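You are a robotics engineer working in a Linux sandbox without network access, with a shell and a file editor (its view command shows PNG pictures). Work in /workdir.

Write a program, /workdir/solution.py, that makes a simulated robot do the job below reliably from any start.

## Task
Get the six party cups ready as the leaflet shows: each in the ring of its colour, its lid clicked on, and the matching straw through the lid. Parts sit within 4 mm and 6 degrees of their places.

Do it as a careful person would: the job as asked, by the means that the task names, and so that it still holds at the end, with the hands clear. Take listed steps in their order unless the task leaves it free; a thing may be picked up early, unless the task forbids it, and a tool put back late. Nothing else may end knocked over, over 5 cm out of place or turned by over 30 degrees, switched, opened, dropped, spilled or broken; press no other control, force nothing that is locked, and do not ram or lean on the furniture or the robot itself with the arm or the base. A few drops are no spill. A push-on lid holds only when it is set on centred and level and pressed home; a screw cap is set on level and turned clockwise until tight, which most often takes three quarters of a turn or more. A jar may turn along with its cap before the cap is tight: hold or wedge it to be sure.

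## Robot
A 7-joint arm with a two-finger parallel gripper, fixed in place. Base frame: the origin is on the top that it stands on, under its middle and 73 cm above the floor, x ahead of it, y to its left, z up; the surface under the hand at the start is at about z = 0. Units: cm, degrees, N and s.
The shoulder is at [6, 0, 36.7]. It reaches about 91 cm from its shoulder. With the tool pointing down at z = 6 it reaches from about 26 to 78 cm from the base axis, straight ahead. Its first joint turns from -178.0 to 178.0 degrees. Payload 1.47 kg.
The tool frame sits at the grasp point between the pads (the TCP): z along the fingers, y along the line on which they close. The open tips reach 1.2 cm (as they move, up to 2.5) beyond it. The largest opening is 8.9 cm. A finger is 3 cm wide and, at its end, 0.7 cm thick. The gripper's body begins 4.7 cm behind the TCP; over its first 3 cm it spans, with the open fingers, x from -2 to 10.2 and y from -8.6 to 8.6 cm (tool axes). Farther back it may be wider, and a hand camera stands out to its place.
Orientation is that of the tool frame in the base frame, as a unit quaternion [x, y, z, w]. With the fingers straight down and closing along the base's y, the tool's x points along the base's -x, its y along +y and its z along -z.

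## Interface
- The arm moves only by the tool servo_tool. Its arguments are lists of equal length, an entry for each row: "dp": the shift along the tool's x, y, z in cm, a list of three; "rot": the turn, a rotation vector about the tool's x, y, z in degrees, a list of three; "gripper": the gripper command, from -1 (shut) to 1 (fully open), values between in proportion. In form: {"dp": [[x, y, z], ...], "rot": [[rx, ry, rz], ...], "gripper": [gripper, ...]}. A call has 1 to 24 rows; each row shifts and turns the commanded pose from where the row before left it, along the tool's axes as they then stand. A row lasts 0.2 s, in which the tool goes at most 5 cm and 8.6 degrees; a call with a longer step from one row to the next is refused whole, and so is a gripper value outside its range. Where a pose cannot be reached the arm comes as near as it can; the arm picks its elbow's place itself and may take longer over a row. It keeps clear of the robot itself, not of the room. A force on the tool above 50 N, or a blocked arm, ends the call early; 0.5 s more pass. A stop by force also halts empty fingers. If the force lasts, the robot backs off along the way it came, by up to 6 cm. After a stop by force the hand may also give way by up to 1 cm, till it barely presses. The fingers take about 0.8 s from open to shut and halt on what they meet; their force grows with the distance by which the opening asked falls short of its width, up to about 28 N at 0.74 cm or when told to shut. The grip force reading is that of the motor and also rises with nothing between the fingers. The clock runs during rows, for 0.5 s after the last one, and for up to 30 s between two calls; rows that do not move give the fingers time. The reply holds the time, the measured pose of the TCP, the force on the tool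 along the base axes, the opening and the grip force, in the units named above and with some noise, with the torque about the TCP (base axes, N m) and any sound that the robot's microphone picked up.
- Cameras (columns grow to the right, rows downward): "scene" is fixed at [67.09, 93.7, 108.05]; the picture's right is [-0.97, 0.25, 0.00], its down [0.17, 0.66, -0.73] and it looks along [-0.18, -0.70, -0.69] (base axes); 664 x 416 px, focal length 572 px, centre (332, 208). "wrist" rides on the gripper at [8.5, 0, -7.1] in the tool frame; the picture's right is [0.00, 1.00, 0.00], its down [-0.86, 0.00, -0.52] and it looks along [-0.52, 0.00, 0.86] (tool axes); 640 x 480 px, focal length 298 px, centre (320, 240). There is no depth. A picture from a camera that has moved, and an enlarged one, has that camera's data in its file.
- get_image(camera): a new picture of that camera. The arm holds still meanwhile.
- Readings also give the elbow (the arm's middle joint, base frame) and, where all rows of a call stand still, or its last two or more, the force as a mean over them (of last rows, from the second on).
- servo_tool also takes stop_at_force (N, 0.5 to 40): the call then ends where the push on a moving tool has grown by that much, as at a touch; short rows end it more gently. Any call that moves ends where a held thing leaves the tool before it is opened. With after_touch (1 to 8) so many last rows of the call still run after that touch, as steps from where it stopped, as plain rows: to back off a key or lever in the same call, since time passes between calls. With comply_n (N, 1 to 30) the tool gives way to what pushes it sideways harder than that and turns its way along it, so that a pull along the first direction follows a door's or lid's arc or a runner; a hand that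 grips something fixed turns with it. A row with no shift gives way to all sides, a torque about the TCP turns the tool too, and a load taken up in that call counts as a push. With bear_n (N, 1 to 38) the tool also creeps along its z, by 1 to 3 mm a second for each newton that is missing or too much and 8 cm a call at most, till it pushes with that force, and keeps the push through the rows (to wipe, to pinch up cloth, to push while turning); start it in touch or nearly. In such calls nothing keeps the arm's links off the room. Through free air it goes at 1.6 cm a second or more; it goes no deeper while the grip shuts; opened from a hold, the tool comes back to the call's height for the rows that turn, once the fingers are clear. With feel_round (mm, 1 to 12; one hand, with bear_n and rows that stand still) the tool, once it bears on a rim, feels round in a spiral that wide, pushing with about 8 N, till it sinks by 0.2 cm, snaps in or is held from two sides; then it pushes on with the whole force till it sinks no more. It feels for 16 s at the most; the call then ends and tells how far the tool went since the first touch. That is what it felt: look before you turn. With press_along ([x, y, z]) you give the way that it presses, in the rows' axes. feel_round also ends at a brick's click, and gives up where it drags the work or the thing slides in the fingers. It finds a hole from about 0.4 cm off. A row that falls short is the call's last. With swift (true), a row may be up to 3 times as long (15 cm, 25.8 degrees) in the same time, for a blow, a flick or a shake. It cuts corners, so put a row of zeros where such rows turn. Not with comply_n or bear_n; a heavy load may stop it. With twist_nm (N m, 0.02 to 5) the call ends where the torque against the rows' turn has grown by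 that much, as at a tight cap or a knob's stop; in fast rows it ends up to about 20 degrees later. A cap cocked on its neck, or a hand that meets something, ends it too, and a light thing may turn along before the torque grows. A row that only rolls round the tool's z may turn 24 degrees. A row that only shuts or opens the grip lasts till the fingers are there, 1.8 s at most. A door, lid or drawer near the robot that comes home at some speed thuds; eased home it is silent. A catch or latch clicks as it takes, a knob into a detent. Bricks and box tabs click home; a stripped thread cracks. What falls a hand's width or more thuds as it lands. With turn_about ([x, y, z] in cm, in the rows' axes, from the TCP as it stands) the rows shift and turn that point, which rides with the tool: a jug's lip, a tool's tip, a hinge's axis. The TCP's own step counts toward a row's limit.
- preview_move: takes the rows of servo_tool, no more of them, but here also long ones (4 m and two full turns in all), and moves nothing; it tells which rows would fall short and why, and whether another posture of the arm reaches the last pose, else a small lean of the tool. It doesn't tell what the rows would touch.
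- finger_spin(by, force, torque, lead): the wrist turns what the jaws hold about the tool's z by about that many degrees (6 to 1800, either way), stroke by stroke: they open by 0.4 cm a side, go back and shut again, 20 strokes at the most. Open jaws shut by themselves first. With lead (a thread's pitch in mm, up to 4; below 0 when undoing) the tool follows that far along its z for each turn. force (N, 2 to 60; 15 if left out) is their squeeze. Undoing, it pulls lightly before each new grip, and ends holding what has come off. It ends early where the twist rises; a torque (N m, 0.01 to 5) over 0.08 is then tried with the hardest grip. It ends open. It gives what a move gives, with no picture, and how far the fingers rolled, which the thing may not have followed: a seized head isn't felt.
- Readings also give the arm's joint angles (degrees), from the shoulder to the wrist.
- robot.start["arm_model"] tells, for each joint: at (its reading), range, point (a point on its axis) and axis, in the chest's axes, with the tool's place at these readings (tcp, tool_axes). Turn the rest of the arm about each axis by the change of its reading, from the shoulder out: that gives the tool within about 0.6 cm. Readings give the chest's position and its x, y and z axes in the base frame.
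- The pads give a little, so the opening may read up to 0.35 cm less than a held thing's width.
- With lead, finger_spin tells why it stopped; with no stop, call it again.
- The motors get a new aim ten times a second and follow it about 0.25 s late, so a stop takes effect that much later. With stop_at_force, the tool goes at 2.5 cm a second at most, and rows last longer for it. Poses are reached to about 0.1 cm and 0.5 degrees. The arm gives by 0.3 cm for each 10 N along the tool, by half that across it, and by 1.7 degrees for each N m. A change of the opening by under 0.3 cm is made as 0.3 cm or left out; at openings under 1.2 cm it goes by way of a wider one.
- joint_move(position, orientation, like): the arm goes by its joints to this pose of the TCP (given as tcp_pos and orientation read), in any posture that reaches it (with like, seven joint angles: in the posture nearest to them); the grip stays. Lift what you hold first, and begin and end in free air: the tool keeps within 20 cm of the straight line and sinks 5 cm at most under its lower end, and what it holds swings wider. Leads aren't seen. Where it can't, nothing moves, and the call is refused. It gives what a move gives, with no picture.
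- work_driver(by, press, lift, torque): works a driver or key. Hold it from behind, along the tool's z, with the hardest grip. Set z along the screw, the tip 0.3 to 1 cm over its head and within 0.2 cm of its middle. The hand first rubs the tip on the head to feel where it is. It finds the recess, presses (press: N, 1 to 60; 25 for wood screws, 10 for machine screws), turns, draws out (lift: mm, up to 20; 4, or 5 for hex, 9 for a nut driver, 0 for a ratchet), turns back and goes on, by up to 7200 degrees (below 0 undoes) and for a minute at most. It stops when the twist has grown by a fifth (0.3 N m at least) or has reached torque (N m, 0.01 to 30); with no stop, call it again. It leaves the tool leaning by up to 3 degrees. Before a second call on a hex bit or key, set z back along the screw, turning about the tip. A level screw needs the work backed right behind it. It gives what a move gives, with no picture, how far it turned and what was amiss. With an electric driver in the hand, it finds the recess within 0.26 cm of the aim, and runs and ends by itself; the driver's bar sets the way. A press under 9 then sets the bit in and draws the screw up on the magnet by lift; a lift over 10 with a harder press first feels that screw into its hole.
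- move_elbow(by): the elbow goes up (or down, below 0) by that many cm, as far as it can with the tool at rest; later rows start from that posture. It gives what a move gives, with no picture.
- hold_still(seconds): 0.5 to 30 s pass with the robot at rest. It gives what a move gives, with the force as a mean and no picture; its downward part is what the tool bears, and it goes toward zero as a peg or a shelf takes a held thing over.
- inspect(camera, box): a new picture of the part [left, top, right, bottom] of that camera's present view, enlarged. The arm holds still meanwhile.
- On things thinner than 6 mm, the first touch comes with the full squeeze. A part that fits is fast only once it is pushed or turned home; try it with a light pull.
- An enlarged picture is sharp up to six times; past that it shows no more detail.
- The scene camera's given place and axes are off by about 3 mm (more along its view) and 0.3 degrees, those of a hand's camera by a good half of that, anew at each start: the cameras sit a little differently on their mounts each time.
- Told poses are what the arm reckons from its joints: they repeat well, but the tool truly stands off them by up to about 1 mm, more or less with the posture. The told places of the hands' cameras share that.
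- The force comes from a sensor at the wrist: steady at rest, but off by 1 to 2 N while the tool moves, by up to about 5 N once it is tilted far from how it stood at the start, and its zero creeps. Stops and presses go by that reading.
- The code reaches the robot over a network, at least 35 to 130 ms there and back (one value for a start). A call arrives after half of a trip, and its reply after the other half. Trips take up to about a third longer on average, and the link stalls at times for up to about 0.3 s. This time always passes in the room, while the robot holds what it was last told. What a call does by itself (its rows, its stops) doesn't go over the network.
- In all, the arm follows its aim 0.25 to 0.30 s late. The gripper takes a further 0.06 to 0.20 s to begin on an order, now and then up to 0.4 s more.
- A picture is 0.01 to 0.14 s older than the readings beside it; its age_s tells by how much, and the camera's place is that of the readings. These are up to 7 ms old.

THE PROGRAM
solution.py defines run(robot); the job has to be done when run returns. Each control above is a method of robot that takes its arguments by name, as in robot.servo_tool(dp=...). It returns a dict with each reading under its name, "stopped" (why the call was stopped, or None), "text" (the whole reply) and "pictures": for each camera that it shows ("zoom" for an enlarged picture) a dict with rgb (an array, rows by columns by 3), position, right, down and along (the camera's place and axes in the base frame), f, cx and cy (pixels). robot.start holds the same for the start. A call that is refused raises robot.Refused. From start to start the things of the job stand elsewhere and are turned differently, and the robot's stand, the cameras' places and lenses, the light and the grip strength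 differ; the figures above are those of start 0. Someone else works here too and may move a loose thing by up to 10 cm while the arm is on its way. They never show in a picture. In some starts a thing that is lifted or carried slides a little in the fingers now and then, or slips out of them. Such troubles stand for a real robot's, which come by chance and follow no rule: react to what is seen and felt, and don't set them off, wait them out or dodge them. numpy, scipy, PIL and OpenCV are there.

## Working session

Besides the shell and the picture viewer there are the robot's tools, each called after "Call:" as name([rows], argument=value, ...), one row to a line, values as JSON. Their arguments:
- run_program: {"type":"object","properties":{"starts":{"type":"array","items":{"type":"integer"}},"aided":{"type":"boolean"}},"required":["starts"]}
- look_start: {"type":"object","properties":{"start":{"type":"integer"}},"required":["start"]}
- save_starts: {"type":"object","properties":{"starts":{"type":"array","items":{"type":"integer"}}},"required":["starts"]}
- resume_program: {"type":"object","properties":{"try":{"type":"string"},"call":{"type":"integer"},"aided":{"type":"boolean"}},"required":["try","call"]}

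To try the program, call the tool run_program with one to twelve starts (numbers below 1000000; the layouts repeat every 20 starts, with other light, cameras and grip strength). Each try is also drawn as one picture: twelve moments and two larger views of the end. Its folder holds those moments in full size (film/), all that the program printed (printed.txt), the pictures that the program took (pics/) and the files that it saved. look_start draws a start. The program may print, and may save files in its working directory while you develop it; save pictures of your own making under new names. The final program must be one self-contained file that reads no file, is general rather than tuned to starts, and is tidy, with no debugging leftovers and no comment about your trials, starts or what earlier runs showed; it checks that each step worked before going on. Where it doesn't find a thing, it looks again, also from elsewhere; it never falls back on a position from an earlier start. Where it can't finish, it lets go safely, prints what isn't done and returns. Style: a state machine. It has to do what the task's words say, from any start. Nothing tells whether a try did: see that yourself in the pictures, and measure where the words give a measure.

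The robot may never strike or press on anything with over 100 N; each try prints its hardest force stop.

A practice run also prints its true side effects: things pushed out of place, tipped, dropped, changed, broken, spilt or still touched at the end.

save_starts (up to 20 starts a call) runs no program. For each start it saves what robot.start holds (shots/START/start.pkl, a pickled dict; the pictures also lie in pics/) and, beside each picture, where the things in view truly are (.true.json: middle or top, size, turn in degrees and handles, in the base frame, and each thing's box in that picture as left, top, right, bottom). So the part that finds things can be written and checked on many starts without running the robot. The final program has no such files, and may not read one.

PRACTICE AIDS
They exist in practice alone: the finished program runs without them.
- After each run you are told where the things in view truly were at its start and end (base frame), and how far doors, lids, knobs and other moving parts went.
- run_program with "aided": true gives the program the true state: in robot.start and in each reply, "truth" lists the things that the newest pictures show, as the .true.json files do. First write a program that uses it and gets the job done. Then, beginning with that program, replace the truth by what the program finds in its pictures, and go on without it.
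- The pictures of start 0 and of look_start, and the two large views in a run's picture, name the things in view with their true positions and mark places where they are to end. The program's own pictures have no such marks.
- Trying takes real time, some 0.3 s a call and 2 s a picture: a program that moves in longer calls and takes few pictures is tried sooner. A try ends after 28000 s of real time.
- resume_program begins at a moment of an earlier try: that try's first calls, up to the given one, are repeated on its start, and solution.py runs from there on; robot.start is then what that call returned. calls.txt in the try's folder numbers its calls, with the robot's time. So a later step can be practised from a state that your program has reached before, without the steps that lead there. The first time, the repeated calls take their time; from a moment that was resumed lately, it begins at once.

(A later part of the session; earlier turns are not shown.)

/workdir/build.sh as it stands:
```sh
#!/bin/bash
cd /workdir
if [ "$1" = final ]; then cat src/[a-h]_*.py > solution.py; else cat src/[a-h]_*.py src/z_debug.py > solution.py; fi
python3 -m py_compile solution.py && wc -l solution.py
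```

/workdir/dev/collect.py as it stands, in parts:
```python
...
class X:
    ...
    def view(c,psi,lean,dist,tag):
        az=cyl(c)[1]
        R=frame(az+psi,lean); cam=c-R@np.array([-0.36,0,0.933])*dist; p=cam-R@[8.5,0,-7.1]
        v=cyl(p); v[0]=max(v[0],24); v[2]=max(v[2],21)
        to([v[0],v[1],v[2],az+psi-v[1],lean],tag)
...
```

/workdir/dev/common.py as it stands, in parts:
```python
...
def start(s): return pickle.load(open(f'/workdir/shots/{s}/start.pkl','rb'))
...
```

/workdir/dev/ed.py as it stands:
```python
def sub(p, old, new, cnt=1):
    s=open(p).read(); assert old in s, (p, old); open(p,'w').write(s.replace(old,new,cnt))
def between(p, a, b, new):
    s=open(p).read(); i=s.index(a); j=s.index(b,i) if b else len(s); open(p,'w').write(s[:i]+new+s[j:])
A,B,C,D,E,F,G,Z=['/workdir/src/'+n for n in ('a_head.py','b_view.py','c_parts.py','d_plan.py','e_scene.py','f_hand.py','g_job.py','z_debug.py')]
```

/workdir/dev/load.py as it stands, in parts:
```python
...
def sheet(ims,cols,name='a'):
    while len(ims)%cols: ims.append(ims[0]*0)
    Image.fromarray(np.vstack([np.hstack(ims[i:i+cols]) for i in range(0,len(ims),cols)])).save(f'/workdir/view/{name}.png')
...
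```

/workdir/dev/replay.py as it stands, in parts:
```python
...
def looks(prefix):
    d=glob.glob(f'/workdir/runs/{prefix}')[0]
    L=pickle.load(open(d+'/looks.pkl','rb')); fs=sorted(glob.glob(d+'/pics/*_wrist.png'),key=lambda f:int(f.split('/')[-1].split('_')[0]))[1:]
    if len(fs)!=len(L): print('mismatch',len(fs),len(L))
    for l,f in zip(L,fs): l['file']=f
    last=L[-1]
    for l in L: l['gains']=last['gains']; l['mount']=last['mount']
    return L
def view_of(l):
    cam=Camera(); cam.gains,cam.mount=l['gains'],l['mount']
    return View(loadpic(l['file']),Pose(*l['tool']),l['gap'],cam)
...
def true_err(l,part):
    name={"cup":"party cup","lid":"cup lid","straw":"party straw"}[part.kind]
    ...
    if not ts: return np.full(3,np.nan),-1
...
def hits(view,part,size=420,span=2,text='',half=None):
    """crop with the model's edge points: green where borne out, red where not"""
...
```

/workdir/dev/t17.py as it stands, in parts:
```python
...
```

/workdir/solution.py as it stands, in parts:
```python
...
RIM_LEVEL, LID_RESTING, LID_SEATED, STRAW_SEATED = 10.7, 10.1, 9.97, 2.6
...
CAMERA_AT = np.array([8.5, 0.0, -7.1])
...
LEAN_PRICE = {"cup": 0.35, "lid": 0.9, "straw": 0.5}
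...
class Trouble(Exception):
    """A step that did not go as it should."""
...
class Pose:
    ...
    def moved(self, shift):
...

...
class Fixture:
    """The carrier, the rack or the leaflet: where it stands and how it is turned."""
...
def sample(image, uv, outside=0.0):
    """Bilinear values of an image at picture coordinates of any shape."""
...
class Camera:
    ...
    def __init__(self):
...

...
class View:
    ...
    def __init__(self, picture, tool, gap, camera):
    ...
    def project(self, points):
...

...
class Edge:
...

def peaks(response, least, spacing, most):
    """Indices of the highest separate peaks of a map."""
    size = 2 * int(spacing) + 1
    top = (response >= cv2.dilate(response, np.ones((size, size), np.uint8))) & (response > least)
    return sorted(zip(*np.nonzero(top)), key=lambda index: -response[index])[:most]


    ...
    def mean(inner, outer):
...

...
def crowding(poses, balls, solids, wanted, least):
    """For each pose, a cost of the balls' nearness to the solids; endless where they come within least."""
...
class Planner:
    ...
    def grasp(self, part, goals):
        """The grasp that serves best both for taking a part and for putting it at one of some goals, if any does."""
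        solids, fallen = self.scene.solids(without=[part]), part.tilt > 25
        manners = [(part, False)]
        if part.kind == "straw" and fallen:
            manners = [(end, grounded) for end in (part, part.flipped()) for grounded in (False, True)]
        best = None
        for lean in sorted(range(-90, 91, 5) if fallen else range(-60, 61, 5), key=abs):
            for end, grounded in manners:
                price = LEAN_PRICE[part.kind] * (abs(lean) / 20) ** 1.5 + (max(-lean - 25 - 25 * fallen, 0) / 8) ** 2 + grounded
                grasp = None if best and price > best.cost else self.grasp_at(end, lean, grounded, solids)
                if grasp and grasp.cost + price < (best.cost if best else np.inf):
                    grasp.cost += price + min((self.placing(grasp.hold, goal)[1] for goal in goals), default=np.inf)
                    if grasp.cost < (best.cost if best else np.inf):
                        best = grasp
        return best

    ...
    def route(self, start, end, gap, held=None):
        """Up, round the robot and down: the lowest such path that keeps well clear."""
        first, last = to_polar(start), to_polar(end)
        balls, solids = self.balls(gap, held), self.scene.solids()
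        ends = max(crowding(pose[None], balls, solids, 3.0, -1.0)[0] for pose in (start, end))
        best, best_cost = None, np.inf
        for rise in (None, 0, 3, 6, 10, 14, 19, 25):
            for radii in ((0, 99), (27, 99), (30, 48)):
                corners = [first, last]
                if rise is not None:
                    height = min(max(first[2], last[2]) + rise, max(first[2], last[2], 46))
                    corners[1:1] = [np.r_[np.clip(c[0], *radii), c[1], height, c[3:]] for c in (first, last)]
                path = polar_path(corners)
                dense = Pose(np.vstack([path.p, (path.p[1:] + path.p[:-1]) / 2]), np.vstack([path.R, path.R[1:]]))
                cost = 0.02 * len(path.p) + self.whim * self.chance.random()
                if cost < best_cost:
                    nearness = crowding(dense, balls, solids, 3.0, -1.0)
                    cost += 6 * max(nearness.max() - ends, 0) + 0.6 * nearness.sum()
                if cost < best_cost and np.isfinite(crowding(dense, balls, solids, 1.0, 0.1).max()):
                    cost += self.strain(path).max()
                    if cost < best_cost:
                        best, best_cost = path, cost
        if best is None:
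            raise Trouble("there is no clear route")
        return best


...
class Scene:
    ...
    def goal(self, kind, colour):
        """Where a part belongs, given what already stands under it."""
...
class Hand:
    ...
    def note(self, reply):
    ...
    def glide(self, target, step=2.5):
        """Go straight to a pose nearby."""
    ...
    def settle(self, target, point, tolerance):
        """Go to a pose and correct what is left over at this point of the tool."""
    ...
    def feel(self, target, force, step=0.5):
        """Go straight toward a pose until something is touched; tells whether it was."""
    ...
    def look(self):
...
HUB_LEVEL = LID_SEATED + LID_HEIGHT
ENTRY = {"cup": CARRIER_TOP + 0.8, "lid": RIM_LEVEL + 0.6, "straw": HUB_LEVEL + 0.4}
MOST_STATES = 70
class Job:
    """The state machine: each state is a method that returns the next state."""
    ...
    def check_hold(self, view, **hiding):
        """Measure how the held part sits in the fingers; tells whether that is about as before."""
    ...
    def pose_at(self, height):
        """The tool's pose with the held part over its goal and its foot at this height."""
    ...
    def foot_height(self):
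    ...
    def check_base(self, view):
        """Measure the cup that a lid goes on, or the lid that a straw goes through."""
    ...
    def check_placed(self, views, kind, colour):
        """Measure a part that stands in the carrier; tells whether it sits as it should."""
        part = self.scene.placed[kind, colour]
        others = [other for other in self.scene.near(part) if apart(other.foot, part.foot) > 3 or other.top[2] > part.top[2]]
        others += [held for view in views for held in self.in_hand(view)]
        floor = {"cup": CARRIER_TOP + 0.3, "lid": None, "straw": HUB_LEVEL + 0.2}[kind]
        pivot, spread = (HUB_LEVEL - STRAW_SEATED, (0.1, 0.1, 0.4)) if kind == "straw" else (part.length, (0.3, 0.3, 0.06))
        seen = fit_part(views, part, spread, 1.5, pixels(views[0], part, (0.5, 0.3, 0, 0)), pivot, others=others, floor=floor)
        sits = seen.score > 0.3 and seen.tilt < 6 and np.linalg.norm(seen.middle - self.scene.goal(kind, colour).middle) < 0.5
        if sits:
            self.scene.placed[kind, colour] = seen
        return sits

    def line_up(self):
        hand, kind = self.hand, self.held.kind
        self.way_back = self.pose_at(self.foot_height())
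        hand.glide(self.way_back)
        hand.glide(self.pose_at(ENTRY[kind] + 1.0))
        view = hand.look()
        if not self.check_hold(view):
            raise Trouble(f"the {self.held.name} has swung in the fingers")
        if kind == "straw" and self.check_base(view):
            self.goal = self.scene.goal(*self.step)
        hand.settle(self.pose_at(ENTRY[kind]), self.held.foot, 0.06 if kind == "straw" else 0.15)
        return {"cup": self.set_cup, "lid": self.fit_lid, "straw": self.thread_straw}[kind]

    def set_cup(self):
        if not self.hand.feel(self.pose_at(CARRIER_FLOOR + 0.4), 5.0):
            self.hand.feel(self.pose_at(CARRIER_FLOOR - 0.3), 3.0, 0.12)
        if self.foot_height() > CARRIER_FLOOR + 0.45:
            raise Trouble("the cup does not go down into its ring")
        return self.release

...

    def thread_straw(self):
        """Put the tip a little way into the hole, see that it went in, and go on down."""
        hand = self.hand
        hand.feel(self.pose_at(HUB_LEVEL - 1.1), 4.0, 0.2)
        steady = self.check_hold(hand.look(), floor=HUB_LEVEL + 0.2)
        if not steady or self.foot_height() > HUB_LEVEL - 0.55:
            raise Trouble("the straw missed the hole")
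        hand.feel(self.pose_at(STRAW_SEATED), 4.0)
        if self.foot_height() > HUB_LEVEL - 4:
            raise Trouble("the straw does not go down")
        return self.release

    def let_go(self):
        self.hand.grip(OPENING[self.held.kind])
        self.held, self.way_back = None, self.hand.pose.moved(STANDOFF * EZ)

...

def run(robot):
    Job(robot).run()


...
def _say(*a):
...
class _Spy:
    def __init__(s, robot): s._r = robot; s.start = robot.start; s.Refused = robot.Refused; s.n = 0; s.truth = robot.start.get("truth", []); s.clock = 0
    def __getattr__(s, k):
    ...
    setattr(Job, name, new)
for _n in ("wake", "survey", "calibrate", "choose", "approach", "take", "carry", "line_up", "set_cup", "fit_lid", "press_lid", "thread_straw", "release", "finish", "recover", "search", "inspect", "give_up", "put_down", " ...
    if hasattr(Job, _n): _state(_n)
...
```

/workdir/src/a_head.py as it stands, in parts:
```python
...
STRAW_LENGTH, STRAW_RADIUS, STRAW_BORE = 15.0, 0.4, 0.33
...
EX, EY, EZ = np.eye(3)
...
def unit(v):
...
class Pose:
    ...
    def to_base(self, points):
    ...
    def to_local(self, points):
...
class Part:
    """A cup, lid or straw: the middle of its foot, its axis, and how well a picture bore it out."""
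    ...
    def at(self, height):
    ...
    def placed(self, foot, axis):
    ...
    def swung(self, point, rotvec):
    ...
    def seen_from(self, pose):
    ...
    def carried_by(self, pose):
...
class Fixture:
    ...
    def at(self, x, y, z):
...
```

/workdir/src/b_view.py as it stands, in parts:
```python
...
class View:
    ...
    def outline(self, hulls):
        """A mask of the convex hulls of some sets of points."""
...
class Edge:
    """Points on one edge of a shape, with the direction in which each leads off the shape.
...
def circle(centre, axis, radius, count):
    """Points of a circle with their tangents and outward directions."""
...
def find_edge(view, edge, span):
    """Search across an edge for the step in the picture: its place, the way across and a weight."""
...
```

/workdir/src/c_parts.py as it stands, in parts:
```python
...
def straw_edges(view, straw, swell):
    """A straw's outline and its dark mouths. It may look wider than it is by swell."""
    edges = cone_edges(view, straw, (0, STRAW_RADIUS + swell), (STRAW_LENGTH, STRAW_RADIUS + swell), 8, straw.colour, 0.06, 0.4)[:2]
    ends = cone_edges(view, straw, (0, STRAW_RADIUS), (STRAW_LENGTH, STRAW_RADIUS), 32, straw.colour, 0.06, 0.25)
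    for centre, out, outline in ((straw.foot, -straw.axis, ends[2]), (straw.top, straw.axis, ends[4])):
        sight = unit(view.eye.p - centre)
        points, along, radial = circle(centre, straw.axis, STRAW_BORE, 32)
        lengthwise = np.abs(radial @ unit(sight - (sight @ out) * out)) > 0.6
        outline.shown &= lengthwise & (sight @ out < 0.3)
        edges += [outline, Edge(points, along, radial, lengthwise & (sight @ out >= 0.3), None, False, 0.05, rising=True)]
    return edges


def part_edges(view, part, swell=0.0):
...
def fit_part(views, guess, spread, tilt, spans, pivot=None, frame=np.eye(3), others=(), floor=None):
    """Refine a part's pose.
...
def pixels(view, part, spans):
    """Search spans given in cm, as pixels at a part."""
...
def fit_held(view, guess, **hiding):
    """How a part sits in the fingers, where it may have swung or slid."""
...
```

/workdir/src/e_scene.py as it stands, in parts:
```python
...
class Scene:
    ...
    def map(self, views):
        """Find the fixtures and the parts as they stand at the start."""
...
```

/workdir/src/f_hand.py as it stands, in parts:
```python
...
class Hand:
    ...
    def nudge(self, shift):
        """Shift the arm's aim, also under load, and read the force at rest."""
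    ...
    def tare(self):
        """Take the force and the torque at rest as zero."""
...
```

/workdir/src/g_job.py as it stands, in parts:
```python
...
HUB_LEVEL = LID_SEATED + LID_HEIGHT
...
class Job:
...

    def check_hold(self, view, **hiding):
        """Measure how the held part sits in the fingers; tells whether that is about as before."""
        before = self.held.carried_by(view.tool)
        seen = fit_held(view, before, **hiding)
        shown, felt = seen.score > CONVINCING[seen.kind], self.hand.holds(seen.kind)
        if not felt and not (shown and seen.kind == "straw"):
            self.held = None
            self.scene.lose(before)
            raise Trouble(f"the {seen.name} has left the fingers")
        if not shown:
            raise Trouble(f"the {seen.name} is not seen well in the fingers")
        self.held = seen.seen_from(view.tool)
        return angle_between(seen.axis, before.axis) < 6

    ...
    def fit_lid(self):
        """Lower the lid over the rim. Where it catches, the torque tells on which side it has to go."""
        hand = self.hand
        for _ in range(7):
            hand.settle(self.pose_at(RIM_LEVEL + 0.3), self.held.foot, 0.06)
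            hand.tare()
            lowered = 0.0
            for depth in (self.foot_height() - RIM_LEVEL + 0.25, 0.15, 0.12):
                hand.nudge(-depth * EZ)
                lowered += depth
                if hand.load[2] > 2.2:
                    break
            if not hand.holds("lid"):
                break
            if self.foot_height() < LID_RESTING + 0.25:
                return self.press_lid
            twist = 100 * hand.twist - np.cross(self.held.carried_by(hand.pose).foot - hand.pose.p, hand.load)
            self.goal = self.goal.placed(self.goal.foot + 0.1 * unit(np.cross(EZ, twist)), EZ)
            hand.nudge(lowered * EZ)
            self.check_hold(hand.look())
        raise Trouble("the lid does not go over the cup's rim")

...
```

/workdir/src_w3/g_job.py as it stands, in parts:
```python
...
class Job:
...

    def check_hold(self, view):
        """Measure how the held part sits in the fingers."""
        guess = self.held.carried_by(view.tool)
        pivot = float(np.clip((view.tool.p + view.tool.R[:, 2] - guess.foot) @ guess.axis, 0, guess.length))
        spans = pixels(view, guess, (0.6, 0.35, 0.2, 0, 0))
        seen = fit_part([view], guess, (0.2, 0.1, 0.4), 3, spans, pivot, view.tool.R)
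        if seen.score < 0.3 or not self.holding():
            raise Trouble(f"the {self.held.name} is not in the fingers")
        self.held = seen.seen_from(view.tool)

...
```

```bash
cd /workdir && python3 - <<'E'
import sys; sys.path.insert(0,'/workdir/dev')
from ed import *
between(C,"def fit_held","def peaks",'''def fit_held(view, guess, **hiding):
    """How a part sits in the fingers, where it may have swung or slid."""
    tool, straw = view.tool, guess.kind == "straw"
    pivot = float(np.clip((tool.to_base(1.2 * EZ) - guess.foot) @ guess.axis, 0, guess.length))
    spread, tilt, spans = ((0.15, 0.1, 0.3), 3, (0.35, 0.2, 0, 0)) if straw else ((0.4, 0.15, 0.4), 4, (0.6, 0.35, 0.2, 0, 0))

    def refit(part):
        return fit_part([view], part, spread, tilt, pixels(view, part, spans), pivot, tool.R, **hiding)

    def swings(part, axis, angles):
        return [part.swung(part.at(pivot), angle * axis) for angle in angles]

    def slides(part, way, lengths):
        return [part.placed(part.foot + length * way, part.axis) for length in lengths]

    def better(best, starts):
        rival = max(map(refit, starts), key=lambda part: part.score)
        return refit(rival) if rival.score > best.score + 0.06 else best

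    best, closing = refit(guess), tool.R[:, 1]
    sideways = unit(np.cross(guess.axis, closing))
    if straw:
        best = better(best, slides(guess, guess.axis, np.arange(-1.2, 4.1, 0.4)))
        return better(best, swings(best, closing, np.arange(-40, 41, 2.5)))
    best = better(best, swings(guess, closing, (-30, -20, -10, 10, 20, 30)))
    shifts = (-1.6, -0.8, 0.8, 1.6)
    return better(best, slides(best, best.axis, shifts) + slides(best, sideways, shifts) + swings(best, sideways, (-10, 10)))


''')
E
cd dev && cat > t18.py <<'E'
from replay import *
import sys
ims=[]
for run in ('020_start7','020_start2'):
    held=None
    for l in looks(run):
        if l['state']=='take': held=None
        if l['held'] and l['held']['kind']=='straw' and l['state'] in('carry','line_up','thread_straw','recover'):
            v=view_of(l); ts=[np.array(t['centre']) for t in l['truth'] if t['name']=='party straw']
            if held is None:
                held=Part(**l['held']); c=min(ts,key=lambda c:np.linalg.norm(v.tool.to_base(held.middle)-c)); d=v.tool.to_local(c)-held.middle
                if np.linalg.norm(d)<0.8: held.foot=held.foot+d+np.random.randn(3)*[0.1,0.03,0.05]
                print(run,held.colour,'lean %.0f'%np.degrees(np.arcsin(held.axis[0])),end=':'); cnt=0
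            cnt+=1
            if cnt>6: continue
            t0=time.time(); s=fit_held(v,held.carried_by(v.tool),**({'floor':HUB_LEVEL+0.2} if l['state']=='thread_straw' else {}))
            e,t=true_err(l,s); e=e@v.tool.R; held=s.seen_from(v.tool)
            print(' #%d%s s%.2f (%.1f,%.1f)'%(l['n'],l['state'][0],s.score,e[0],e[2]),end='')
            if l['n'] in map(int,sys.argv[1:]):
                im=hits(v,s,450,half=115,text=str(l['n'])); ims.append(im)
        if l['state']=='take': print()
if ims: sheet(ims,4)
E
python3 t18.py | grep -v '^$'
```

```text
020_start7 yellow lean -0: #387c s0.77 (0.1,0.0) #390l s0.86 (-0.0,0.1) #396t s0.74 (0.0,-0.4)
020_start7 orange lean 0: #418c s0.84 (-0.0,0.1) #421c s0.89 (-0.1,0.0) #424l s0.98 (-0.1,0.1) #428t s0.83 (0.0,0.2)
020_start7 red lean 0: #1235c s0.95 (-0.0,-0.0) #1238c s0.99 (0.0,0.0) #1241l s0.91 (-0.0,0.1) #1247t s0.84 (0.1,0.1)
020_start7 red lean 55: #1293c s0.89 (1.6,1.6) #1302c s0.73 (1.6,1.6) #1305l s0.82 (1.7,1.6) #1311t s0.87 (2.8,0.1)
020_start7 purple lean 0: #1332c s0.86 (0.1,-0.1) #1335l s0.91 (0.0,-0.0) #1339t s0.77 (-0.0,-0.1)
020_start7 blue lean 0: #1360c s0.98 (0.1,-0.0) #1377c s0.98 (0.0,-0.0) #1380l s0.93 (-0.0,0.1) #1386t s0.79 (0.4,0.1)
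020_start7 red lean 50: #1422c s0.54 (1.2,-23.9) #1431c s0.32 (15.8,-13.0) #1434l s0.27 (15.9,-6.8)
020_start7 red lean 50: #1529c s0.46 (1.1,1.6) #1532c s0.39 (0.6,2.0) #1535l s0.50 (2.5,-0.4) #1539t s0.45 (3.9,-2.2)
020_start7 green lean 0: #2254c s0.95 (-0.1,0.1) #2258c s0.93 (-0.1,0.1) #2261l s1.00 (-0.1,0.1) #2265t s0.86 (0.0,0.2)
020_start7 green lean 80: #2427c s0.57 (-0.3,0.5) #2430l s0.75 (-0.4,0.5) #2433t s0.50 (0.2,-0.8) #2435r s0.59 (0.1,-0.8) #2438c s0.50 (0.1,-0.8) #2441l s0.59 (0.2,-0.9)
020_start2 yellow lean -0: #401c s0.88 (0.0,-0.1) #405c s0.90 (0.1,-0.1) #408l s0.98 (0.0,-0.1) #413t s0.77 (0.1,-0.0)
020_start2 orange lean 20: #1279c s0.48 (0.3,-0.4) #1282l s0.52 (0.2,-0.5) #1288t s0.52 (0.3,-0.4) #1290r s0.63 (0.3,-0.4) #1294c s0.51 (0.4,-0.5) #1297l s0.67 (0.5,-0.4)
020_start2 orange lean -60: #1406c s0.77 (0.0,0.1) #1409l s0.81 (-0.0,0.1) #1414t s0.77 (-0.7,1.1) #1416r s0.81 (0.1,0.1) #1419c s0.84 (0.0,0.1) #1422l s0.80 (0.1,0.1)
020_start2 orange lean 40: #1493c s0.60 (0.3,0.6) #1496l s0.66 (-0.9,1.2) #1502t s0.69 (-0.2,0.9)
020_start2 red lean 0: #1651c s0.81 (0.0,0.0) #1654c s0.78 (-0.1,-0.0) #1659c s1.00 (-0.0,-0.0) #1664c s0.78 (-0.0,-0.1) #1667l s0.91 (-0.1,0.0) #1672t s0.83 (0.0,-0.4)
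020_start2 purple lean 10: #1925c s0.91 (0.1,-0.1) #1928l s0.71 (0.1,-0.1) #1934t s0.83 (-0.0,-0.1) #1936r s0.90 (0.1,-0.1) #1939c s0.88 (0.0,-0.0) #1942l s0.75 (0.0,0.0)
020_start2 purple lean 45: #2210c s0.86 (-0.1,1.5) #2220c s0.70 (-0.5,2.1) #2223l s0.86 (-1.1,3.2) #2226t s0.81 (-1.2,3.2)
020_start2 purple lean 30: #2372c s0.62 (-0.4,0.6)
020_start2 purple lean -10: #2402c s0.76 (-1.8,1.0) #2405l s0.71 (-1.8,0.9) #2410t s0.84 (-1.7,0.9)
020_start2 blue lean 0: #2435c s0.85 (-0.1,-0.0) #2439c s0.96 (-0.1,0.1) #2442l s0.98 (-0.2,0.1) #2446t s0.97 (0.1,-1.1)
020_start2 blue lean -45: #2502c s1.00 (-0.3,0.2) #2505l s0.98 (-0.3,0.3) #2511t s1.00 (-0.3,0.2) #2514r s0.96 (-0.4,0.2) #2517c s1.00 (-0.4,0.1) #2520l s0.94 (-0.4,0.1)
020_start2 blue lean 45: #2574c s0.51 (2.6,-33.0)
020_start2 blue lean 45: #2613c s0.39 (-0.8,1.1) #2616c s0.81 (0.2,2.0) #2619l s0.32 (-0.4,2.8) #2624t s0.40 (0.0,3.1)
020_start2 blue lean 45: #2675c s0.78 (-0.1,1.5) #2678c s0.56 (-0.2,1.6) #2681l s0.43 (-1.7,1.6) #2684t s0.45 (-0.2,3.1)
020_start2 blue lean -40: #2736c s1.00 (-0.1,0.2) #2739c s0.98 (-0.2,0.2) #2742l s0.91 (-0.2,0.1) #2748t s0.85 (-2.6,1.3)
020_start2 blue lean 30: #2796c s0.39 (0.2,0.1) #2805c s0.38 (-1.1,-0.9)
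020_start2 green lean 15: #2837c s0.68 (-0.1,-0.0) #2840l s0.67 (0.2,0.0) #2846t s0.50 (-0.3,-0.2)
```

```bash
cd /workdir/dev && python3 t18.py 1279 2837 2446 1672 2402 2748 2502 1414 >/dev/null
```

```text
(no output)
```

View /workdir/view/a.png

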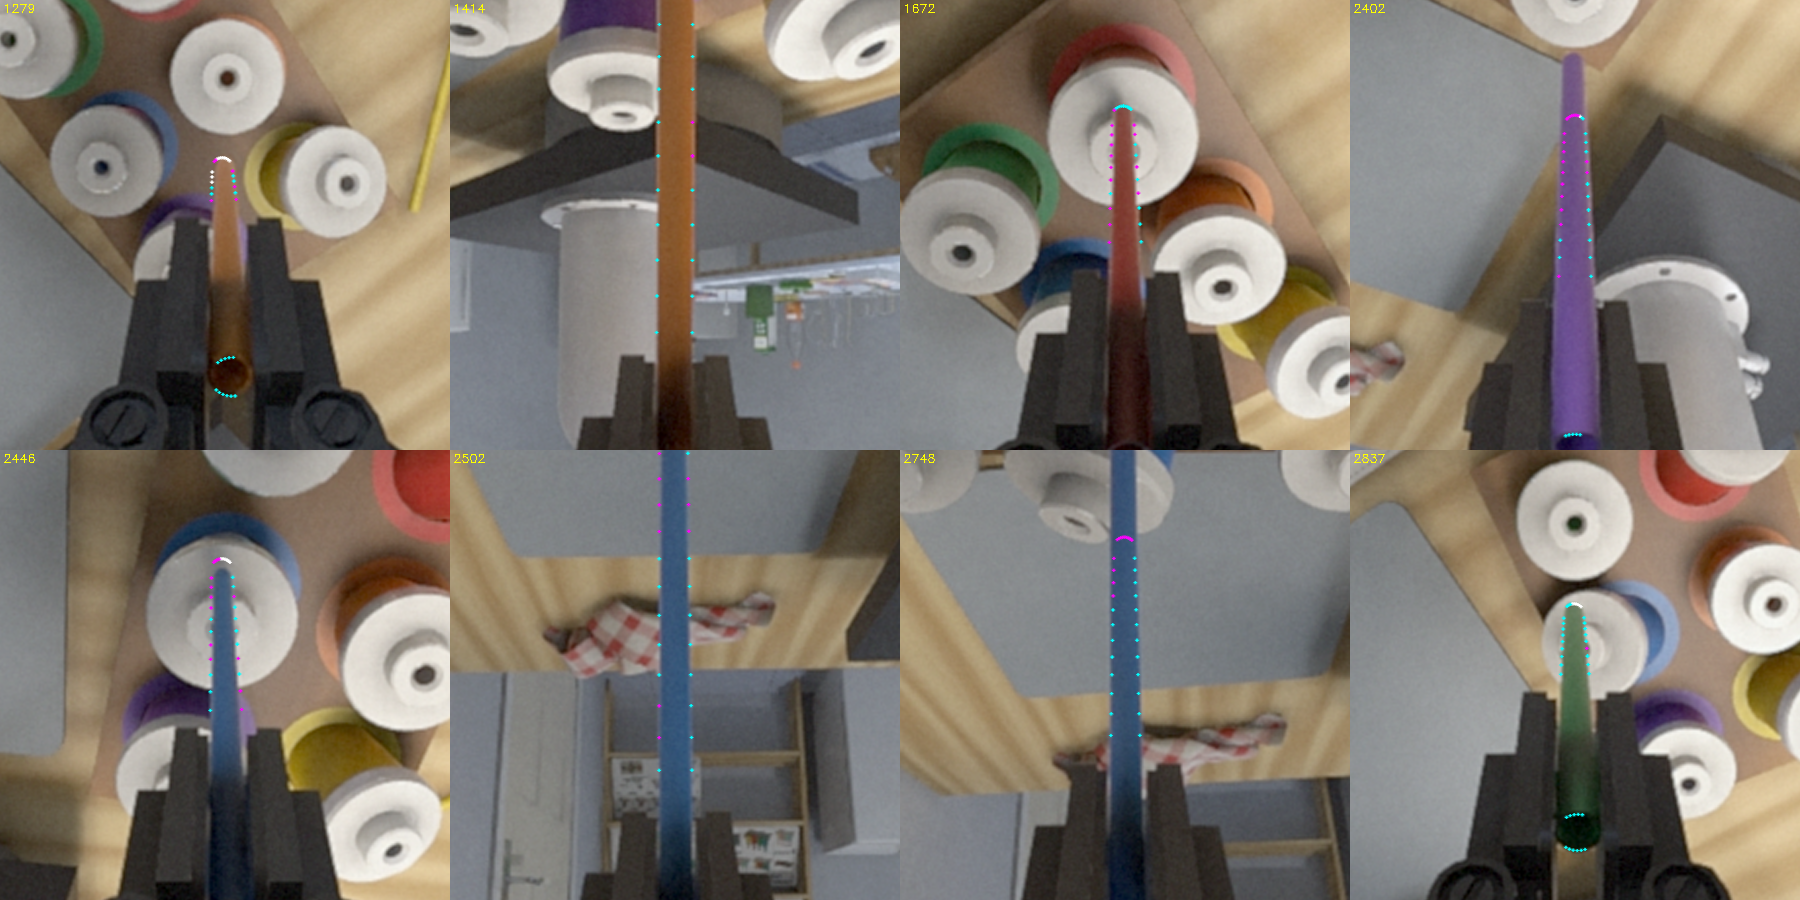

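```bash
cd /workdir && python3 - <<'E'
import sys; sys.path.insert(0,'/workdir/dev')
from ed import *
sub(C,"return [part.swung(part.at(pivot), angle * axis) for angle in angles]","return [part.swung(part.top if straw else part.at(pivot), angle * axis) for angle in angles]")
sub(C,"def peaks(response",'''def enters(view, straw, lid):
    """Whether a straw shows right up to a lid's hole, and not on the white hub beyond it."""
    toward = unit((view.eye.p - lid.top) * [1, 1, 0])
    steps = np.r_[np.linspace(-1.2, 0.1, 8), 1.0, 1.15]
    points = lid.top + np.outer(steps, toward)
    points[:8] = lid.top + np.outer(np.linspace(2.0, -0.2, 8), straw.axis)
    saturation = sample(cv2.split(view.hsv)[1], view.project(points))
    return saturation[:8].min() > 0.45 * np.median(saturation[:8]) > saturation[8:].mean() - 0.04


def peaks(response''')
sub(C,'''    steps = np.r_[np.linspace(-1.2, 0.1, 8), 1.0, 1.15]
    points = lid.top + np.outer(steps, toward)
    points[:8] = lid.top + np.outer(np.linspace(2.0, -0.2, 8), straw.axis)
    saturation = sample(cv2.split(view.hsv)[1], view.project(points))
    return saturation[:8].min() > 0.45 * np.median(saturation[:8]) > saturation[8:].mean() - 0.04
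''','''    above, beyond = (sample(view.hsv, view.project(lid.top + np.outer(steps, way)))[:, 1]
                     for steps, way in ((np.linspace(0, 1.6, 8), straw.axis), ((1.05, 1.15, 1.25), toward)))
    return above.min() > 0.5 * np.median(above) > beyond.mean() - 0.04
''')
sub(D,"""                price = LEAN_PRICE[part.kind] * (abs(lean) / 20) ** 1.5 + (max(-lean - 25 - 25 * fallen, 0) / 8) ** 2 + grounded
""","""                price = LEAN_PRICE[part.kind] * (abs(lean) / 20) ** 1.5 + (max(-lean - 25 - 25 * fallen, 0) / 8) ** 2 + grounded
                price += (part.kind == "straw") * 3 * (max(lean - 10, 0) / 10) ** 2
""")
between(G,"    def line_up","    def set_cup",'''    def line_up(self):
        hand, kind = self.hand, self.held.kind
        self.way_back = self.pose_at(self.foot_height())
        hand.glide(self.way_back)
        hand.glide(self.pose_at(ENTRY[kind] + 1.0))
        if kind == "straw":
            return self.aim_straw
        if not self.check_hold(hand.look()):
            raise Trouble(f"the {self.held.name} has swung in the fingers")
        hand.settle(self.pose_at(ENTRY[kind]), self.held.foot, 0.15)
        return self.set_cup if kind == "cup" else self.fit_lid

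''')
between(G,"    def thread_straw","    def let_go",'''    def sighted(self, height):
        """The pose that has the straw's tip at this height, in line with the hole as the camera sees it.

        The picture tells the tip's distance least well, and on this line that does not matter.
        """
        pose = self.pose_at(HUB_LEVEL - 0.2)
        sight = pose.R @ (self.held.foot - CAMERA_AT)
        slope = sight * [1, 1, 0] / sight[2]
        return pose.moved((height - HUB_LEVEL + 0.2) * (EZ + slope * min(1, 0.6 / np.linalg.norm(slope))))

    def aim_straw(self):
        """Measure the tip against the white lid, and the hole in the same picture."""
        view = self.hand.look()
        if not self.check_hold(view):
            raise Trouble(f"the {self.held.name} has swung in the fingers")
        if self.check_base(view):
            self.goal = self.scene.goal(*self.step)
        self.hand.settle(self.sighted(ENTRY["straw"]), self.held.foot, 0.05)
        return self.thread_straw

    def thread_straw(self):
        """Put the tip a little way into the hole, see that it went in, and go on down."""
        hand, lid = self.hand, self.scene.placed["lid", self.step[1]]
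        hand.feel(self.sighted(HUB_LEVEL - 0.9), 4.0, 0.15)
        hand.feel(self.pose_at(HUB_LEVEL - 1.6), 4.0, 0.2)
        view, expected = hand.look(), self.foot_height()
        steady = self.check_hold(view, floor=HUB_LEVEL + 0.2)
        if not steady or self.foot_height() > expected + 0.9 or not enters(view, self.held.carried_by(view.tool), lid):
            raise Trouble("the straw missed the hole")
        hand.feel(self.pose_at(STRAW_SEATED - 0.1), 4.0)
        if self.foot_height() > HUB_LEVEL - 6:
            raise Trouble("the straw does not go down")
        return self.release

''')
sub(G,'"straw": HUB_LEVEL + 0.4}','"straw": HUB_LEVEL + 0.6}')
sub(G,"""        seen = fit_part(views, part, spread, 1.5, pixels(views[0], part, (0.5, 0.3, 0, 0)), pivot, others=others, floor=floor)""",
"""        guess = part.placed(part.at(pivot) - pivot * EZ, EZ)
        seen = fit_part(views, guess, spread, 1.5, pixels(views[0], part, (0.5, 0.3, 0, 0)), pivot, others=others, floor=floor)""")
sub(D,"""        ends = max(crowding(pose[None], balls, solids, 3.0, -1.0)[0] for pose in (start, end))""","""        ends = min(max(crowding(pose[None], balls, solids, 3.0, -1.0)[0] for pose in (start, end)), 2.0)""")
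between(Z,"def run(robot):",None,'''_OPT = {"troubles": 8}
class _Stop(BaseException): pass
_print = print
def print(*a):
    if str(a[0]).startswith("Trouble"):
        _G["t"] = _G.get("t", 0) + 1
        if _G["t"] >= _OPT["troubles"]: raise _Stop()
    else: _print(*a)
_enters = enters
def enters(*a):
    out = _enters(*a); _say("   enters", out); return out
def _hooks(job): pass
def run(robot):
    _G["spy"] = spy = _Spy(robot)
    if "resume" in _OPT:
        l, st = _OPT["resume"]; r = robot.hold_still(seconds=0.5); spy.n = l["n"] + 1
        job = Job(type("S", (), {"start": st})); job.robot = job.hand.robot = spy; job.hand.note(r); job.hand.asked = l["gap"]
        job.hand.camera.gains, job.hand.camera.mount = l["gains"], l["mount"]; sc = job.scene
        sc.carrier, sc.rack, sc.leaflet = [Fixture(**f) for f in l["fixtures"]]
        sc.loose = [Part(**p) for p in l["loose"]]; sc.placed = {k: Part(**p) for k, p in l["placed"].items()}
        sc.homes = [Part(**p) for p in l["homes"]]; job.overview = [1]; job.wake = job.choose
    else: job = Job(spy)
    _G["job"] = job; _hooks(job)
    if "steps" in _OPT: job.steps = [s for s in job.steps if s not in job.scene.placed][:_OPT["steps"]]
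    try: job.run()
    except _Stop: _print("stopped by the trouble limit")
    except Exception: _say(_tb.format_exc()); _print(_tb.format_exc()[-600:])
    finally: _pk.dump(_LOOKS, open("looks.pkl", "wb"))
''')
sub(Z,'"thread_straw", ','"aim_straw", "thread_straw", ')
sub(Z,"    def __init__(s, robot): s._r = robot; s.start = robot.start;","    def __init__(s, robot): s._r = robot; s.start = robot.start; 'arm_model' in s.start and _pk.dump(s.start, open('start.pkl', 'wb'));")
E
cat > dev/resume.py <<'E'
#!/usr/bin/env python3
"""resume.py RUN kind colour [opts python] [hookfile]: build a solution.py that goes on after the release picture of that step"""
import sys,pickle,glob,base64,os,subprocess,numpy as np
d=glob.glob('/workdir/runs/'+sys.argv[1])[0]; L=pickle.load(open(d+'/looks.pkl','rb'))
if sys.argv[2]=='cal':
    first=[l for l in L if l['state']=='approach'][0]; l=dict(first); l['n']=[x for x in L if x['state']=='calibrate'][-1]['n']; l['gap']=8.9
else: l=dict([l for l in L if l['state']=='release' and l['step']==(sys.argv[2],sys.argv[3])][0])
l['homes']=[dict(p,axis=np.array([0,0,1.])) for p in [x for x in L if x['state']=='approach'][0]['loose'] if p['axis'][2]>0.996]
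l['truth']=[]
f=d+'/start.pkl'
st=pickle.load(open(f if os.path.exists(f) else '/workdir/shots/%s/start.pkl'%d.split('start')[-1],'rb'))
st={k:v for k,v in st.items() if k!='truth'}; st['pictures']={'wrist':{k:v for k,v in st['pictures']['wrist'].items() if k!='rgb'}}
subprocess.run('/workdir/build.sh',shell=True,stdout=subprocess.DEVNULL)
with open('/workdir/solution.py','a') as o:
    o.write('import base64 as _b\n_OPT["resume"]=_pk.loads(_b.b64decode(%r))\n'%base64.b64encode(pickle.dumps((l,st))))
    if len(sys.argv)>4: o.write('_OPT.update(%s)\n'%sys.argv[4])
    if len(sys.argv)>5: o.write(open(sys.argv[5]).read())
print('resume',d.split('/')[-1],'call',l['n'])
E
cd dev; python3 t18.py | grep -v '^$' | grep -v "lean [3-9]"; python3 resume.py 020_start7 lid green "troubles=5"; sed -n '370,373p' ../runs/020_start7/calls.txt | cut -c1-100
```

```text
020_start7 yellow lean -0: #387c s0.74 (-0.0,0.1) #390l s0.82 (-0.1,0.2) #396t s0.76 (0.0,0.2)
020_start7 orange lean 0: #418c s0.85 (-0.1,0.1) #421c s0.90 (-0.1,0.1) #424l s1.00 (-0.1,0.1) #428t s0.74 (-0.0,0.2)
020_start7 red lean 0: #1235c s0.95 (-0.2,0.2) #1238c s0.99 (-0.1,0.2) #1241l s0.92 (-0.2,0.2) #1247t s0.80 (-0.1,0.3)
020_start7 purple lean 0: #1332c s0.85 (0.2,0.1) #1335l s0.86 (0.2,-0.2) #1339t s0.84 (0.2,-0.3)
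020_start7 blue lean 0: #1360c s0.98 (0.1,-0.0) #1377c s0.98 (0.0,-0.0) #1380l s0.93 (-0.0,0.0) #1386t s0.79 (0.3,0.1)
020_start7 green lean 0: #2254c s0.98 (-0.1,0.2) #2258c s0.95 (-0.2,0.2) #2261l s0.99 (-0.2,0.2) #2265t s0.86 (-0.1,0.2)
020_start2 yellow lean -0: #401c s0.85 (-0.1,0.0) #405c s0.92 (-0.1,0.0) #408l s0.98 (-0.1,0.0) #413t s0.77 (-0.1,0.1)
020_start2 orange lean 20: #1279c s0.12 (-3.5,-2.6) #1282l s0.49 (-0.7,0.6) #1288t s0.53 (0.5,0.9) #1290r s0.57 (-0.6,0.7) #1294c s0.42 (-0.6,0.6) #1297l s0.70 (-0.5,0.6)
020_start2 orange lean -60: #1406c s0.77 (0.0,0.0) #1409l s0.81 (-0.0,0.1) #1414t s0.78 (-0.9,1.1) #1416r s0.86 (-0.0,0.0) #1419c s0.84 (-0.1,0.0) #1422l s0.78 (0.0,0.1)
020_start2 red lean 0: #1651c s0.86 (-0.0,0.1) #1654c s0.76 (-0.1,0.0) #1659c s1.00 (-0.1,0.0) #1664c s0.77 (-0.1,-0.0) #1667l s0.90 (-0.1,0.0) #1672t s0.83 (0.0,-0.5)
020_start2 purple lean 10: #1925c s0.91 (0.2,-0.3) #1928l s0.70 (0.2,-0.2) #1934t s0.83 (0.1,-0.2) #1936r s0.92 (0.2,-0.2) #1939c s0.93 (0.1,-0.2) #1942l s0.74 (0.1,-0.1)
020_start2 purple lean -10: #2402c s0.77 (-2.0,1.1) #2405l s0.74 (-1.9,1.1) #2410t s0.84 (-2.0,1.1)
020_start2 blue lean 0: #2435c s0.86 (-0.1,-0.0) #2439c s0.96 (-0.1,0.1) #2442l s0.98 (-0.2,0.1) #2446t s0.97 (0.1,-1.1)
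020_start2 blue lean -45: #2502c s1.00 (-0.3,0.2) #2505l s0.98 (-0.3,0.3) #2511t s1.00 (-0.3,0.2) #2514r s0.96 (-0.4,0.2) #2517c s1.00 (-0.4,0.1) #2520l s0.94 (-0.4,0.1)
020_start2 blue lean -40: #2736c s0.80 (-0.2,-0.2) #2739c s0.98 (-0.1,0.2) #2742l s0.91 (-0.1,0.1) #2748t s0.85 (-2.9,1.6)
020_start2 green lean 15: #2837c s0.65 (-0.1,-0.0) #2840l s0.68 (0.2,-0.1) #2846t s0.52 (-0.2,-0.1)
resume 020_start7 call 372
370 543.5 s servo_tool
371 545.4 s servo_tool
372 545.5 s get_image
373 546.5 s preview_move
```

```bash
cd /workdir/dev && cat > t19.py <<'E'
from replay import *
import load
l=[l for l in looks('020_start2') if l['n']==2402][0]; v=view_of(l); g=Part(**l['held']).carried_by(v.tool)
ims=[]
for a in np.arange(-20,21,2.5):
    gg=g.swung(g.top,a*v.tool.R[:,1]); s=fit_part([v],gg,(0.15,0.1,0.3),3,pixels(v,gg,(0.35,0.2,0,0)),13,v.tool.R)
    print(a,'%.2f'%s.score,true_err(l,s)[0]@v.tool.R,[ '%d/%d'%(find_edge(v,e,2)[2].sum(),find_edge(v,e,2)[3].sum()) for e in part_edges(v,s)])
E
python3 t19.py
```

```text
-20.0 0.44 [-3.6  -0.04  0.24] ['2/9', '0/8', '0/10', '0/0', '0/0', '1/13']
-17.5 0.46 [-3.31 -0.04  0.29] ['2/9', '0/9', '0/10', '0/0', '0/0', '1/13']
-15.0 0.48 [-2.77  0.03  0.4 ] ['2/10', '9/10', '1/10', '0/0', '0/0', '0/12']
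-12.5 0.48 [-2.57  0.03  0.35] ['1/10', '10/10', '1/10', '0/0', '0/0', '1/12']
-10.0 0.53 [-2.34  0.04  0.2 ] ['1/11', '10/10', '1/10', '0/0', '0/0', '3/13']
-7.5 0.56 [-1.98  0.04  0.2 ] ['4/11', '10/11', '2/10', '0/0', '0/0', '3/13']
-5.0 0.52 [-1.73  0.03  0.17] ['6/11', '9/11', '1/10', '0/0', '0/0', '3/13']
-2.5 0.52 [-1.42  0.03  0.28] ['9/12', '10/12', '1/10', '0/0', '0/0', '1/13']
0.0 0.53 [-1.04  0.03  0.21] ['10/12', '9/12', '3/10', '0/0', '0/0', '1/14']
2.5 0.62 [-0.74  0.04  0.  ] ['8/12', '8/12', '9/10', '0/0', '0/0', '3/15']
5.0 0.68 [-0.7   0.04 -0.04] ['9/12', '8/12', '9/10', '0/0', '0/0', '3/14']
7.5 0.37 [-0.19  0.04  0.05] ['12/13', '6/12', '1/10', '0/0', '0/0', '1/14']
10.0 0.42 [ 0.19  0.03 -0.09] ['10/13', '6/13', '1/10', '0/0', '0/6', '0/0']
12.5 0.44 [ 0.46  0.05 -0.22] ['10/13', '6/13', '7/10', '0/0', '0/7', '0/0']
15.0 0.49 [ 0.49  0.05 -0.25] ['10/13', '6/13', '6/10', '0/0', '0/6', '0/0']
17.5 0.37 [ 0.84  0.05 -0.43] ['9/13', '4/13', '2/10', '0/0', '0/6', '0/0']
20.0 0.31 [ 1.23  0.08 -0.66] ['9/13', '3/13', '0/10', '0/0', '0/6', '0/0']
```

```bash
cd /workdir && python3 - <<'E'
import sys; sys.path.insert(0,'/workdir/dev')
from ed import *
sub(C,"(STRAW_LENGTH, STRAW_RADIUS), 32, straw.colour, 0.06, 0.25)","(STRAW_LENGTH, STRAW_RADIUS), 64, straw.colour, 0.06, 0.35)")
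sub(C,"""        points, along, radial = circle(centre, straw.axis, STRAW_BORE, 32)
        lengthwise = np.abs(radial @ unit(sight - (sight @ out) * out)) > 0.6
        outline.shown &= lengthwise & (sight @ out < 0.3)
        edges += [outline, Edge(points, along, radial, lengthwise & (sight @ out >= 0.3), None, False, 0.05, rising=True)]
""","""        points, along, radial = circle(centre, straw.axis, STRAW_BORE, 64)
        lengthwise = np.abs(radial @ unit(sight - (sight @ out) * out)) > 0.6
        outline.shown &= lengthwise & (sight @ out < 0.3)
        edges += [outline, Edge(points[::2], along[::2], radial[::2], lengthwise[::2] & (sight @ out >= 0.3), None, False, 0.04, rising=True)]
""")
sub(C,"return refit(rival) if rival.score > best.score + 0.06 else best","return max(refit(rival), rival, key=lambda part: part.score) if rival.score > best.score + 0.08 else best")
sub(C,"""        best = better(best, slides(guess, guess.axis, np.arange(-1.2, 4.1, 0.4)))
        return better(best, swings(best, closing, np.arange(-40, 41, 2.5)))
""","""        best = better(best, swings(guess, closing, np.arange(-30, 31, 2.5)))
        sight, lengths = unit(view.eye.p - best.foot), np.arange(-1.2, 3.7, 0.4)
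        feet = best.foot + np.outer(lengths, sight) / max(sight @ best.axis, 0.5)
        return better(best, [best.placed(foot, top - foot) for foot, top in zip(feet, best.at(STRAW_LENGTH + lengths))])
""")
E
cd dev; python3 t18.py | grep -v '^$' | grep -v "lean [3-9]" | cut -c5-; python3 t17.py | awk '{printf "%s%s ", $5, $(NF-3)}'; python3 resume.py 020_start7 lid green "troubles=5"
```

```text
start7 yellow lean -0: #387c s0.67 (-0.0,0.1) #390l s0.86 (0.2,0.2) #396t s0.59 (1.9,0.3)
start7 orange lean 0: #418c s0.66 (0.1,-0.0) #421c s0.72 (0.1,-0.1) #424l s0.81 (0.1,-0.0) #428t s0.65 (1.2,-0.2)
start7 red lean 0: #1235c s0.86 (0.0,-0.1) #1238c s0.93 (0.1,-0.1) #1241l s0.83 (0.0,-0.0) #1247t s0.75 (0.2,-1.2)
start7 purple lean 0: #1332c s0.82 (0.0,0.0) #1335l s0.90 (-0.0,0.1) #1339t s0.71 (0.4,-1.7)
start7 blue lean 0: #1360c s0.94 (0.1,-0.0) #1377c s0.92 (0.0,0.0) #1380l s0.87 (-0.0,0.1) #1386t s0.53 (0.2,0.1)
start7 green lean 0: #2254c s0.85 (-0.1,0.2) #2258c s0.90 (-0.2,0.2) #2261l s0.87 (-0.2,0.2) #2265t s0.72 (0.0,-1.0)
start2 yellow lean -0: #401c s0.72 (-0.0,-0.0) #405c s0.81 (-0.0,-0.0) #408l s0.88 (-0.1,-0.0) #413t s0.64 (0.2,-1.5)
start2 orange lean 20: #1279c s0.53 (1.9,0.2) #1282l s0.49 (0.0,-0.3) #1288t s0.51 (0.1,-0.2) #1290r s0.52 (0.1,-0.2) #1294c s0.40 (0.2,-0.3) #1297l s0.57 (0.4,-0.2)
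start2 orange lean -60: #1406c s0.66 (-0.0,0.1) #1409l s0.68 (-0.1,0.1) #1414t s0.64 (0.4,-0.4) #1416r s0.85 (0.1,0.1) #1419c s0.87 (0.1,0.1) #1422l s0.87 (0.1,0.1)
start2 red lean 0: #1651c s0.77 (-0.1,0.0) #1654c s0.69 (-0.1,-0.0) #1659c s0.90 (-0.1,0.0) #1664c s0.72 (-0.1,-0.0) #1667l s0.78 (-0.1,0.0) #1672t s0.78 (-0.1,-0.1)
start2 purple lean 10: #1925c s0.82 (0.0,-0.1) #1928l s0.56 (0.1,-0.0) #1934t s0.58 (1.7,-0.5) #1936r s0.78 (0.1,-0.6) #1939c s0.81 (-0.1,0.1) #1942l s0.70 (0.1,0.2)
start2 purple lean -10: #2402c s0.66 (-0.7,-0.0) #2405l s0.67 (-0.8,-0.2) #2410t s0.62 (1.6,-0.2)
start2 blue lean 0: #2435c s0.80 (-0.0,-0.1) #2439c s0.92 (0.0,-0.0) #2442l s0.94 (-0.1,0.0) #2446t s0.92 (0.2,-1.1)
start2 blue lean -45: #2502c s1.00 (-0.3,0.2) #2505l s0.98 (-0.3,0.3) #2511t s1.00 (-0.3,0.2) #2514r s1.00 (-0.4,0.2) #2517c s1.00 (-0.5,0.1) #2520l s0.97 (-0.4,0.1)
start2 blue lean -40: #2736c s1.00 (-0.2,0.2) #2739c s0.98 (-0.2,0.3) #2742l s0.87 (-0.2,0.2) #2748t s0.65 (-0.2,0.2)
start2 green lean 15: #2837c s0.60 (0.1,-0.3) #2840l s0.63 (0.4,-0.3) #2846t s0.33 (0.5,-0.2)
s0.740.03 s0.710.04 s0.610.01 s0.730.03 s0.60[-0.16 s0.67[-0.07 s0.62-0.04 s0.76-0.04 s0.590.02 s0.81[-0.05 s0.630.03 s0.810.01 s0.62-0.03 s0.64-0.02 s0.61[-0.03 s0.79[-0.07 notnot s0.86-1.19 notnot s0.41[-4.24 s0.63-0.01 s0.81[-0.13 s0.61[-0.14 s0.74[-0.13 s0.32[-1.57 s0.590.25 s0.43[-0.87 notnot s0.66[-0.87 s0.600.01 s0.620.02 notnot s0.61[-4.34 s0.65[-0.13 s0.78[-0.15 resume 020_start7 call 372
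```

Call:
resume_program(try="020_start7", call=372, aided=true)

```text
start 7: the program crashed; ended at 547 s after 1 calls; force stops 0; side effects: none; picture: runs/021_start7/film.png
truly, at the start (base frame, cm): cup carrier middle [42.2, 1.2, 2.9], turned -29.0 degrees; party cup middle [48.8, 26.7, 4.6], turned -145.0 degrees; party straw middle [34.1, -26.8, 8.1], turned -135.0 degrees; party cup middle [82.1, 26.2, 4.9], turned -120.0 degrees; party straw middle [24.7, -36.1, 8.1], turned -135.0 degrees; party cup middle [68.5, 17.7, 4.9], turned 47.0 degrees; party straw middle [40.3, -20.6, 8.1], turned -135.0 degrees; party cup middle [71.6, 35.6, 4.9], turned -18.0 degrees; party straw middle [27.8, -33.0, 8.1], turned -135.0 degrees; party cup middle [59.0, 34.4, 4.9], turned -4.0 degrees; party straw middle [37.2, -23.7, 8.1], turned -135.0 degrees; party cup middle [55.9, 16.7, 4.9], turned -99.0 degrees; party straw middle [30.9, -29.9, 8.1], turned -135.0 degrees; cup lid middle [23.7, -6.1, 1.7], turned -135.0 degrees; cup lid middle [17.0, -12.7, 1.7], turned -135.0 degrees; cup lid middle [10.3, -19.4, 1.7], turned -135.0 degrees
truly, at the end (base frame, cm): cup carrier middle [42.3, 1.2, 2.9], turned -29.0 degrees; party cup middle [37.2, 8.8, 6.5], turned -175.0 degrees; party straw middle [34.1, -26.8, 8.1], turned -135.0 degrees; party cup middle [44.2, 4.9, 6.5], turned 150.0 degrees; party cup middle [51.4, 0.8, 6.5], turned 29.0 degrees; party straw middle [40.3, -20.6, 8.1], turned -135.0 degrees; party cup middle [33.0, 1.6, 6.5], turned 62.0 degrees; party straw middle [27.8, -33.0, 8.1], turned -135.0 degrees; party cup middle [40.2, -2.5, 6.5], turned -109.0 degrees; party straw middle [37.2, -23.7, 8.1], turned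 -135.0 degrees; party cup middle [47.2, -6.5, 6.5], turned -91.0 degrees; party straw middle [30.9, -29.9, 8.1], turned -135.0 degrees; cup lid middle [44.2, 4.9, 11.1], turned -79.0 degrees; cup lid middle [37.2, 8.8, 11.1], turned -91.0 degrees; cup lid middle [40.2, -2.5, 11.1], turned -44.0 degrees; cup lid middle [51.4, 0.8, 11.1], turned -125.0 degrees
Traceback (most recent call last):
  File "solution.py", line 1992, in run
    try: job.run()
         ~~~~~~~^^
  File "solution.py", line 1520, in run
    state = state()
  File "solution.py", line 1956, in new
    _G["state"] = name; _say("==", name, self.step, *a, "cpu %.0f" % _time.process_time())
                        ~~~~^^^^^^^^^^^^^^^^^^^^^^^^^^^^^^^^^^^^^^^^^^^^^^^^^^^^^^^^^^^^^^
  File "solution.py", line 1911, in _say
    print(*a, file=_LOG); _LOG.flush()
    ~~~~~^^^^^^^^^^^^^^^
TypeError: print() got an unexpected keyword argument 'file'

During handling of the above exception, another exception occurred:

Traceback (most recent call last):
  File "solution.py", line 1994, in run
    except Exception: _say(_tb.format_exc()); _print(_tb.format_exc()[-600:])
                      ~~~~^^^^^^^^^^^^^^^^^^
  File "solution.py", line 1911, in _say
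    print(*a, file=_LOG); _LOG.flush()
    ~~~~~^^^^^^^^^^^^^^^
TypeError: print() got an unexpected keyword argument 'file'
```

```bash
cd /workdir && python3 - <<'E'
import sys; sys.path.insert(0,'/workdir/dev')
from ed import *
sub(Z,"def print(*a):","def print(*a, **k):")
sub(Z,"    else: _print(*a)","    else: _print(*a, **k)")
sub(G,'''        hand.feel(self.sighted(HUB_LEVEL - 0.9), 4.0, 0.15)
        hand.feel(self.pose_at(HUB_LEVEL - 1.6), 4.0, 0.2)
        view, expected = hand.look(), self.foot_height()
        steady = self.check_hold(view, floor=HUB_LEVEL + 0.2)
        if not steady or self.foot_height() > expected + 0.9 or not enters(view, self.held.carried_by(view.tool), lid):
''','''        hand.tare()
        hand.feel(self.sighted(HUB_LEVEL - 0.9), 4.0, 0.15)
        hand.nudge(np.zeros(3))
        hand.feel(self.pose_at(HUB_LEVEL - 1.6), 4.0, 0.2)
        hand.nudge(np.zeros(3))
        view = hand.look()
        if not enters(view, self.held.carried_by(view.tool), lid):
''')
sub(G,"def check_hold(self, view, **hiding):","def check_hold(self, view):")
sub(G,"fit_held(view, before, **hiding)","fit_held(view, before)")
sub(C,"def fit_held(view, guess, **hiding):","def fit_held(view, guess):")
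sub(C,"pivot, tool.R, **hiding)","pivot, tool.R)")
E
cd dev; python3 resume.py 020_start7 lid green "troubles=5"
```

```text
resume 020_start7 call 372
```

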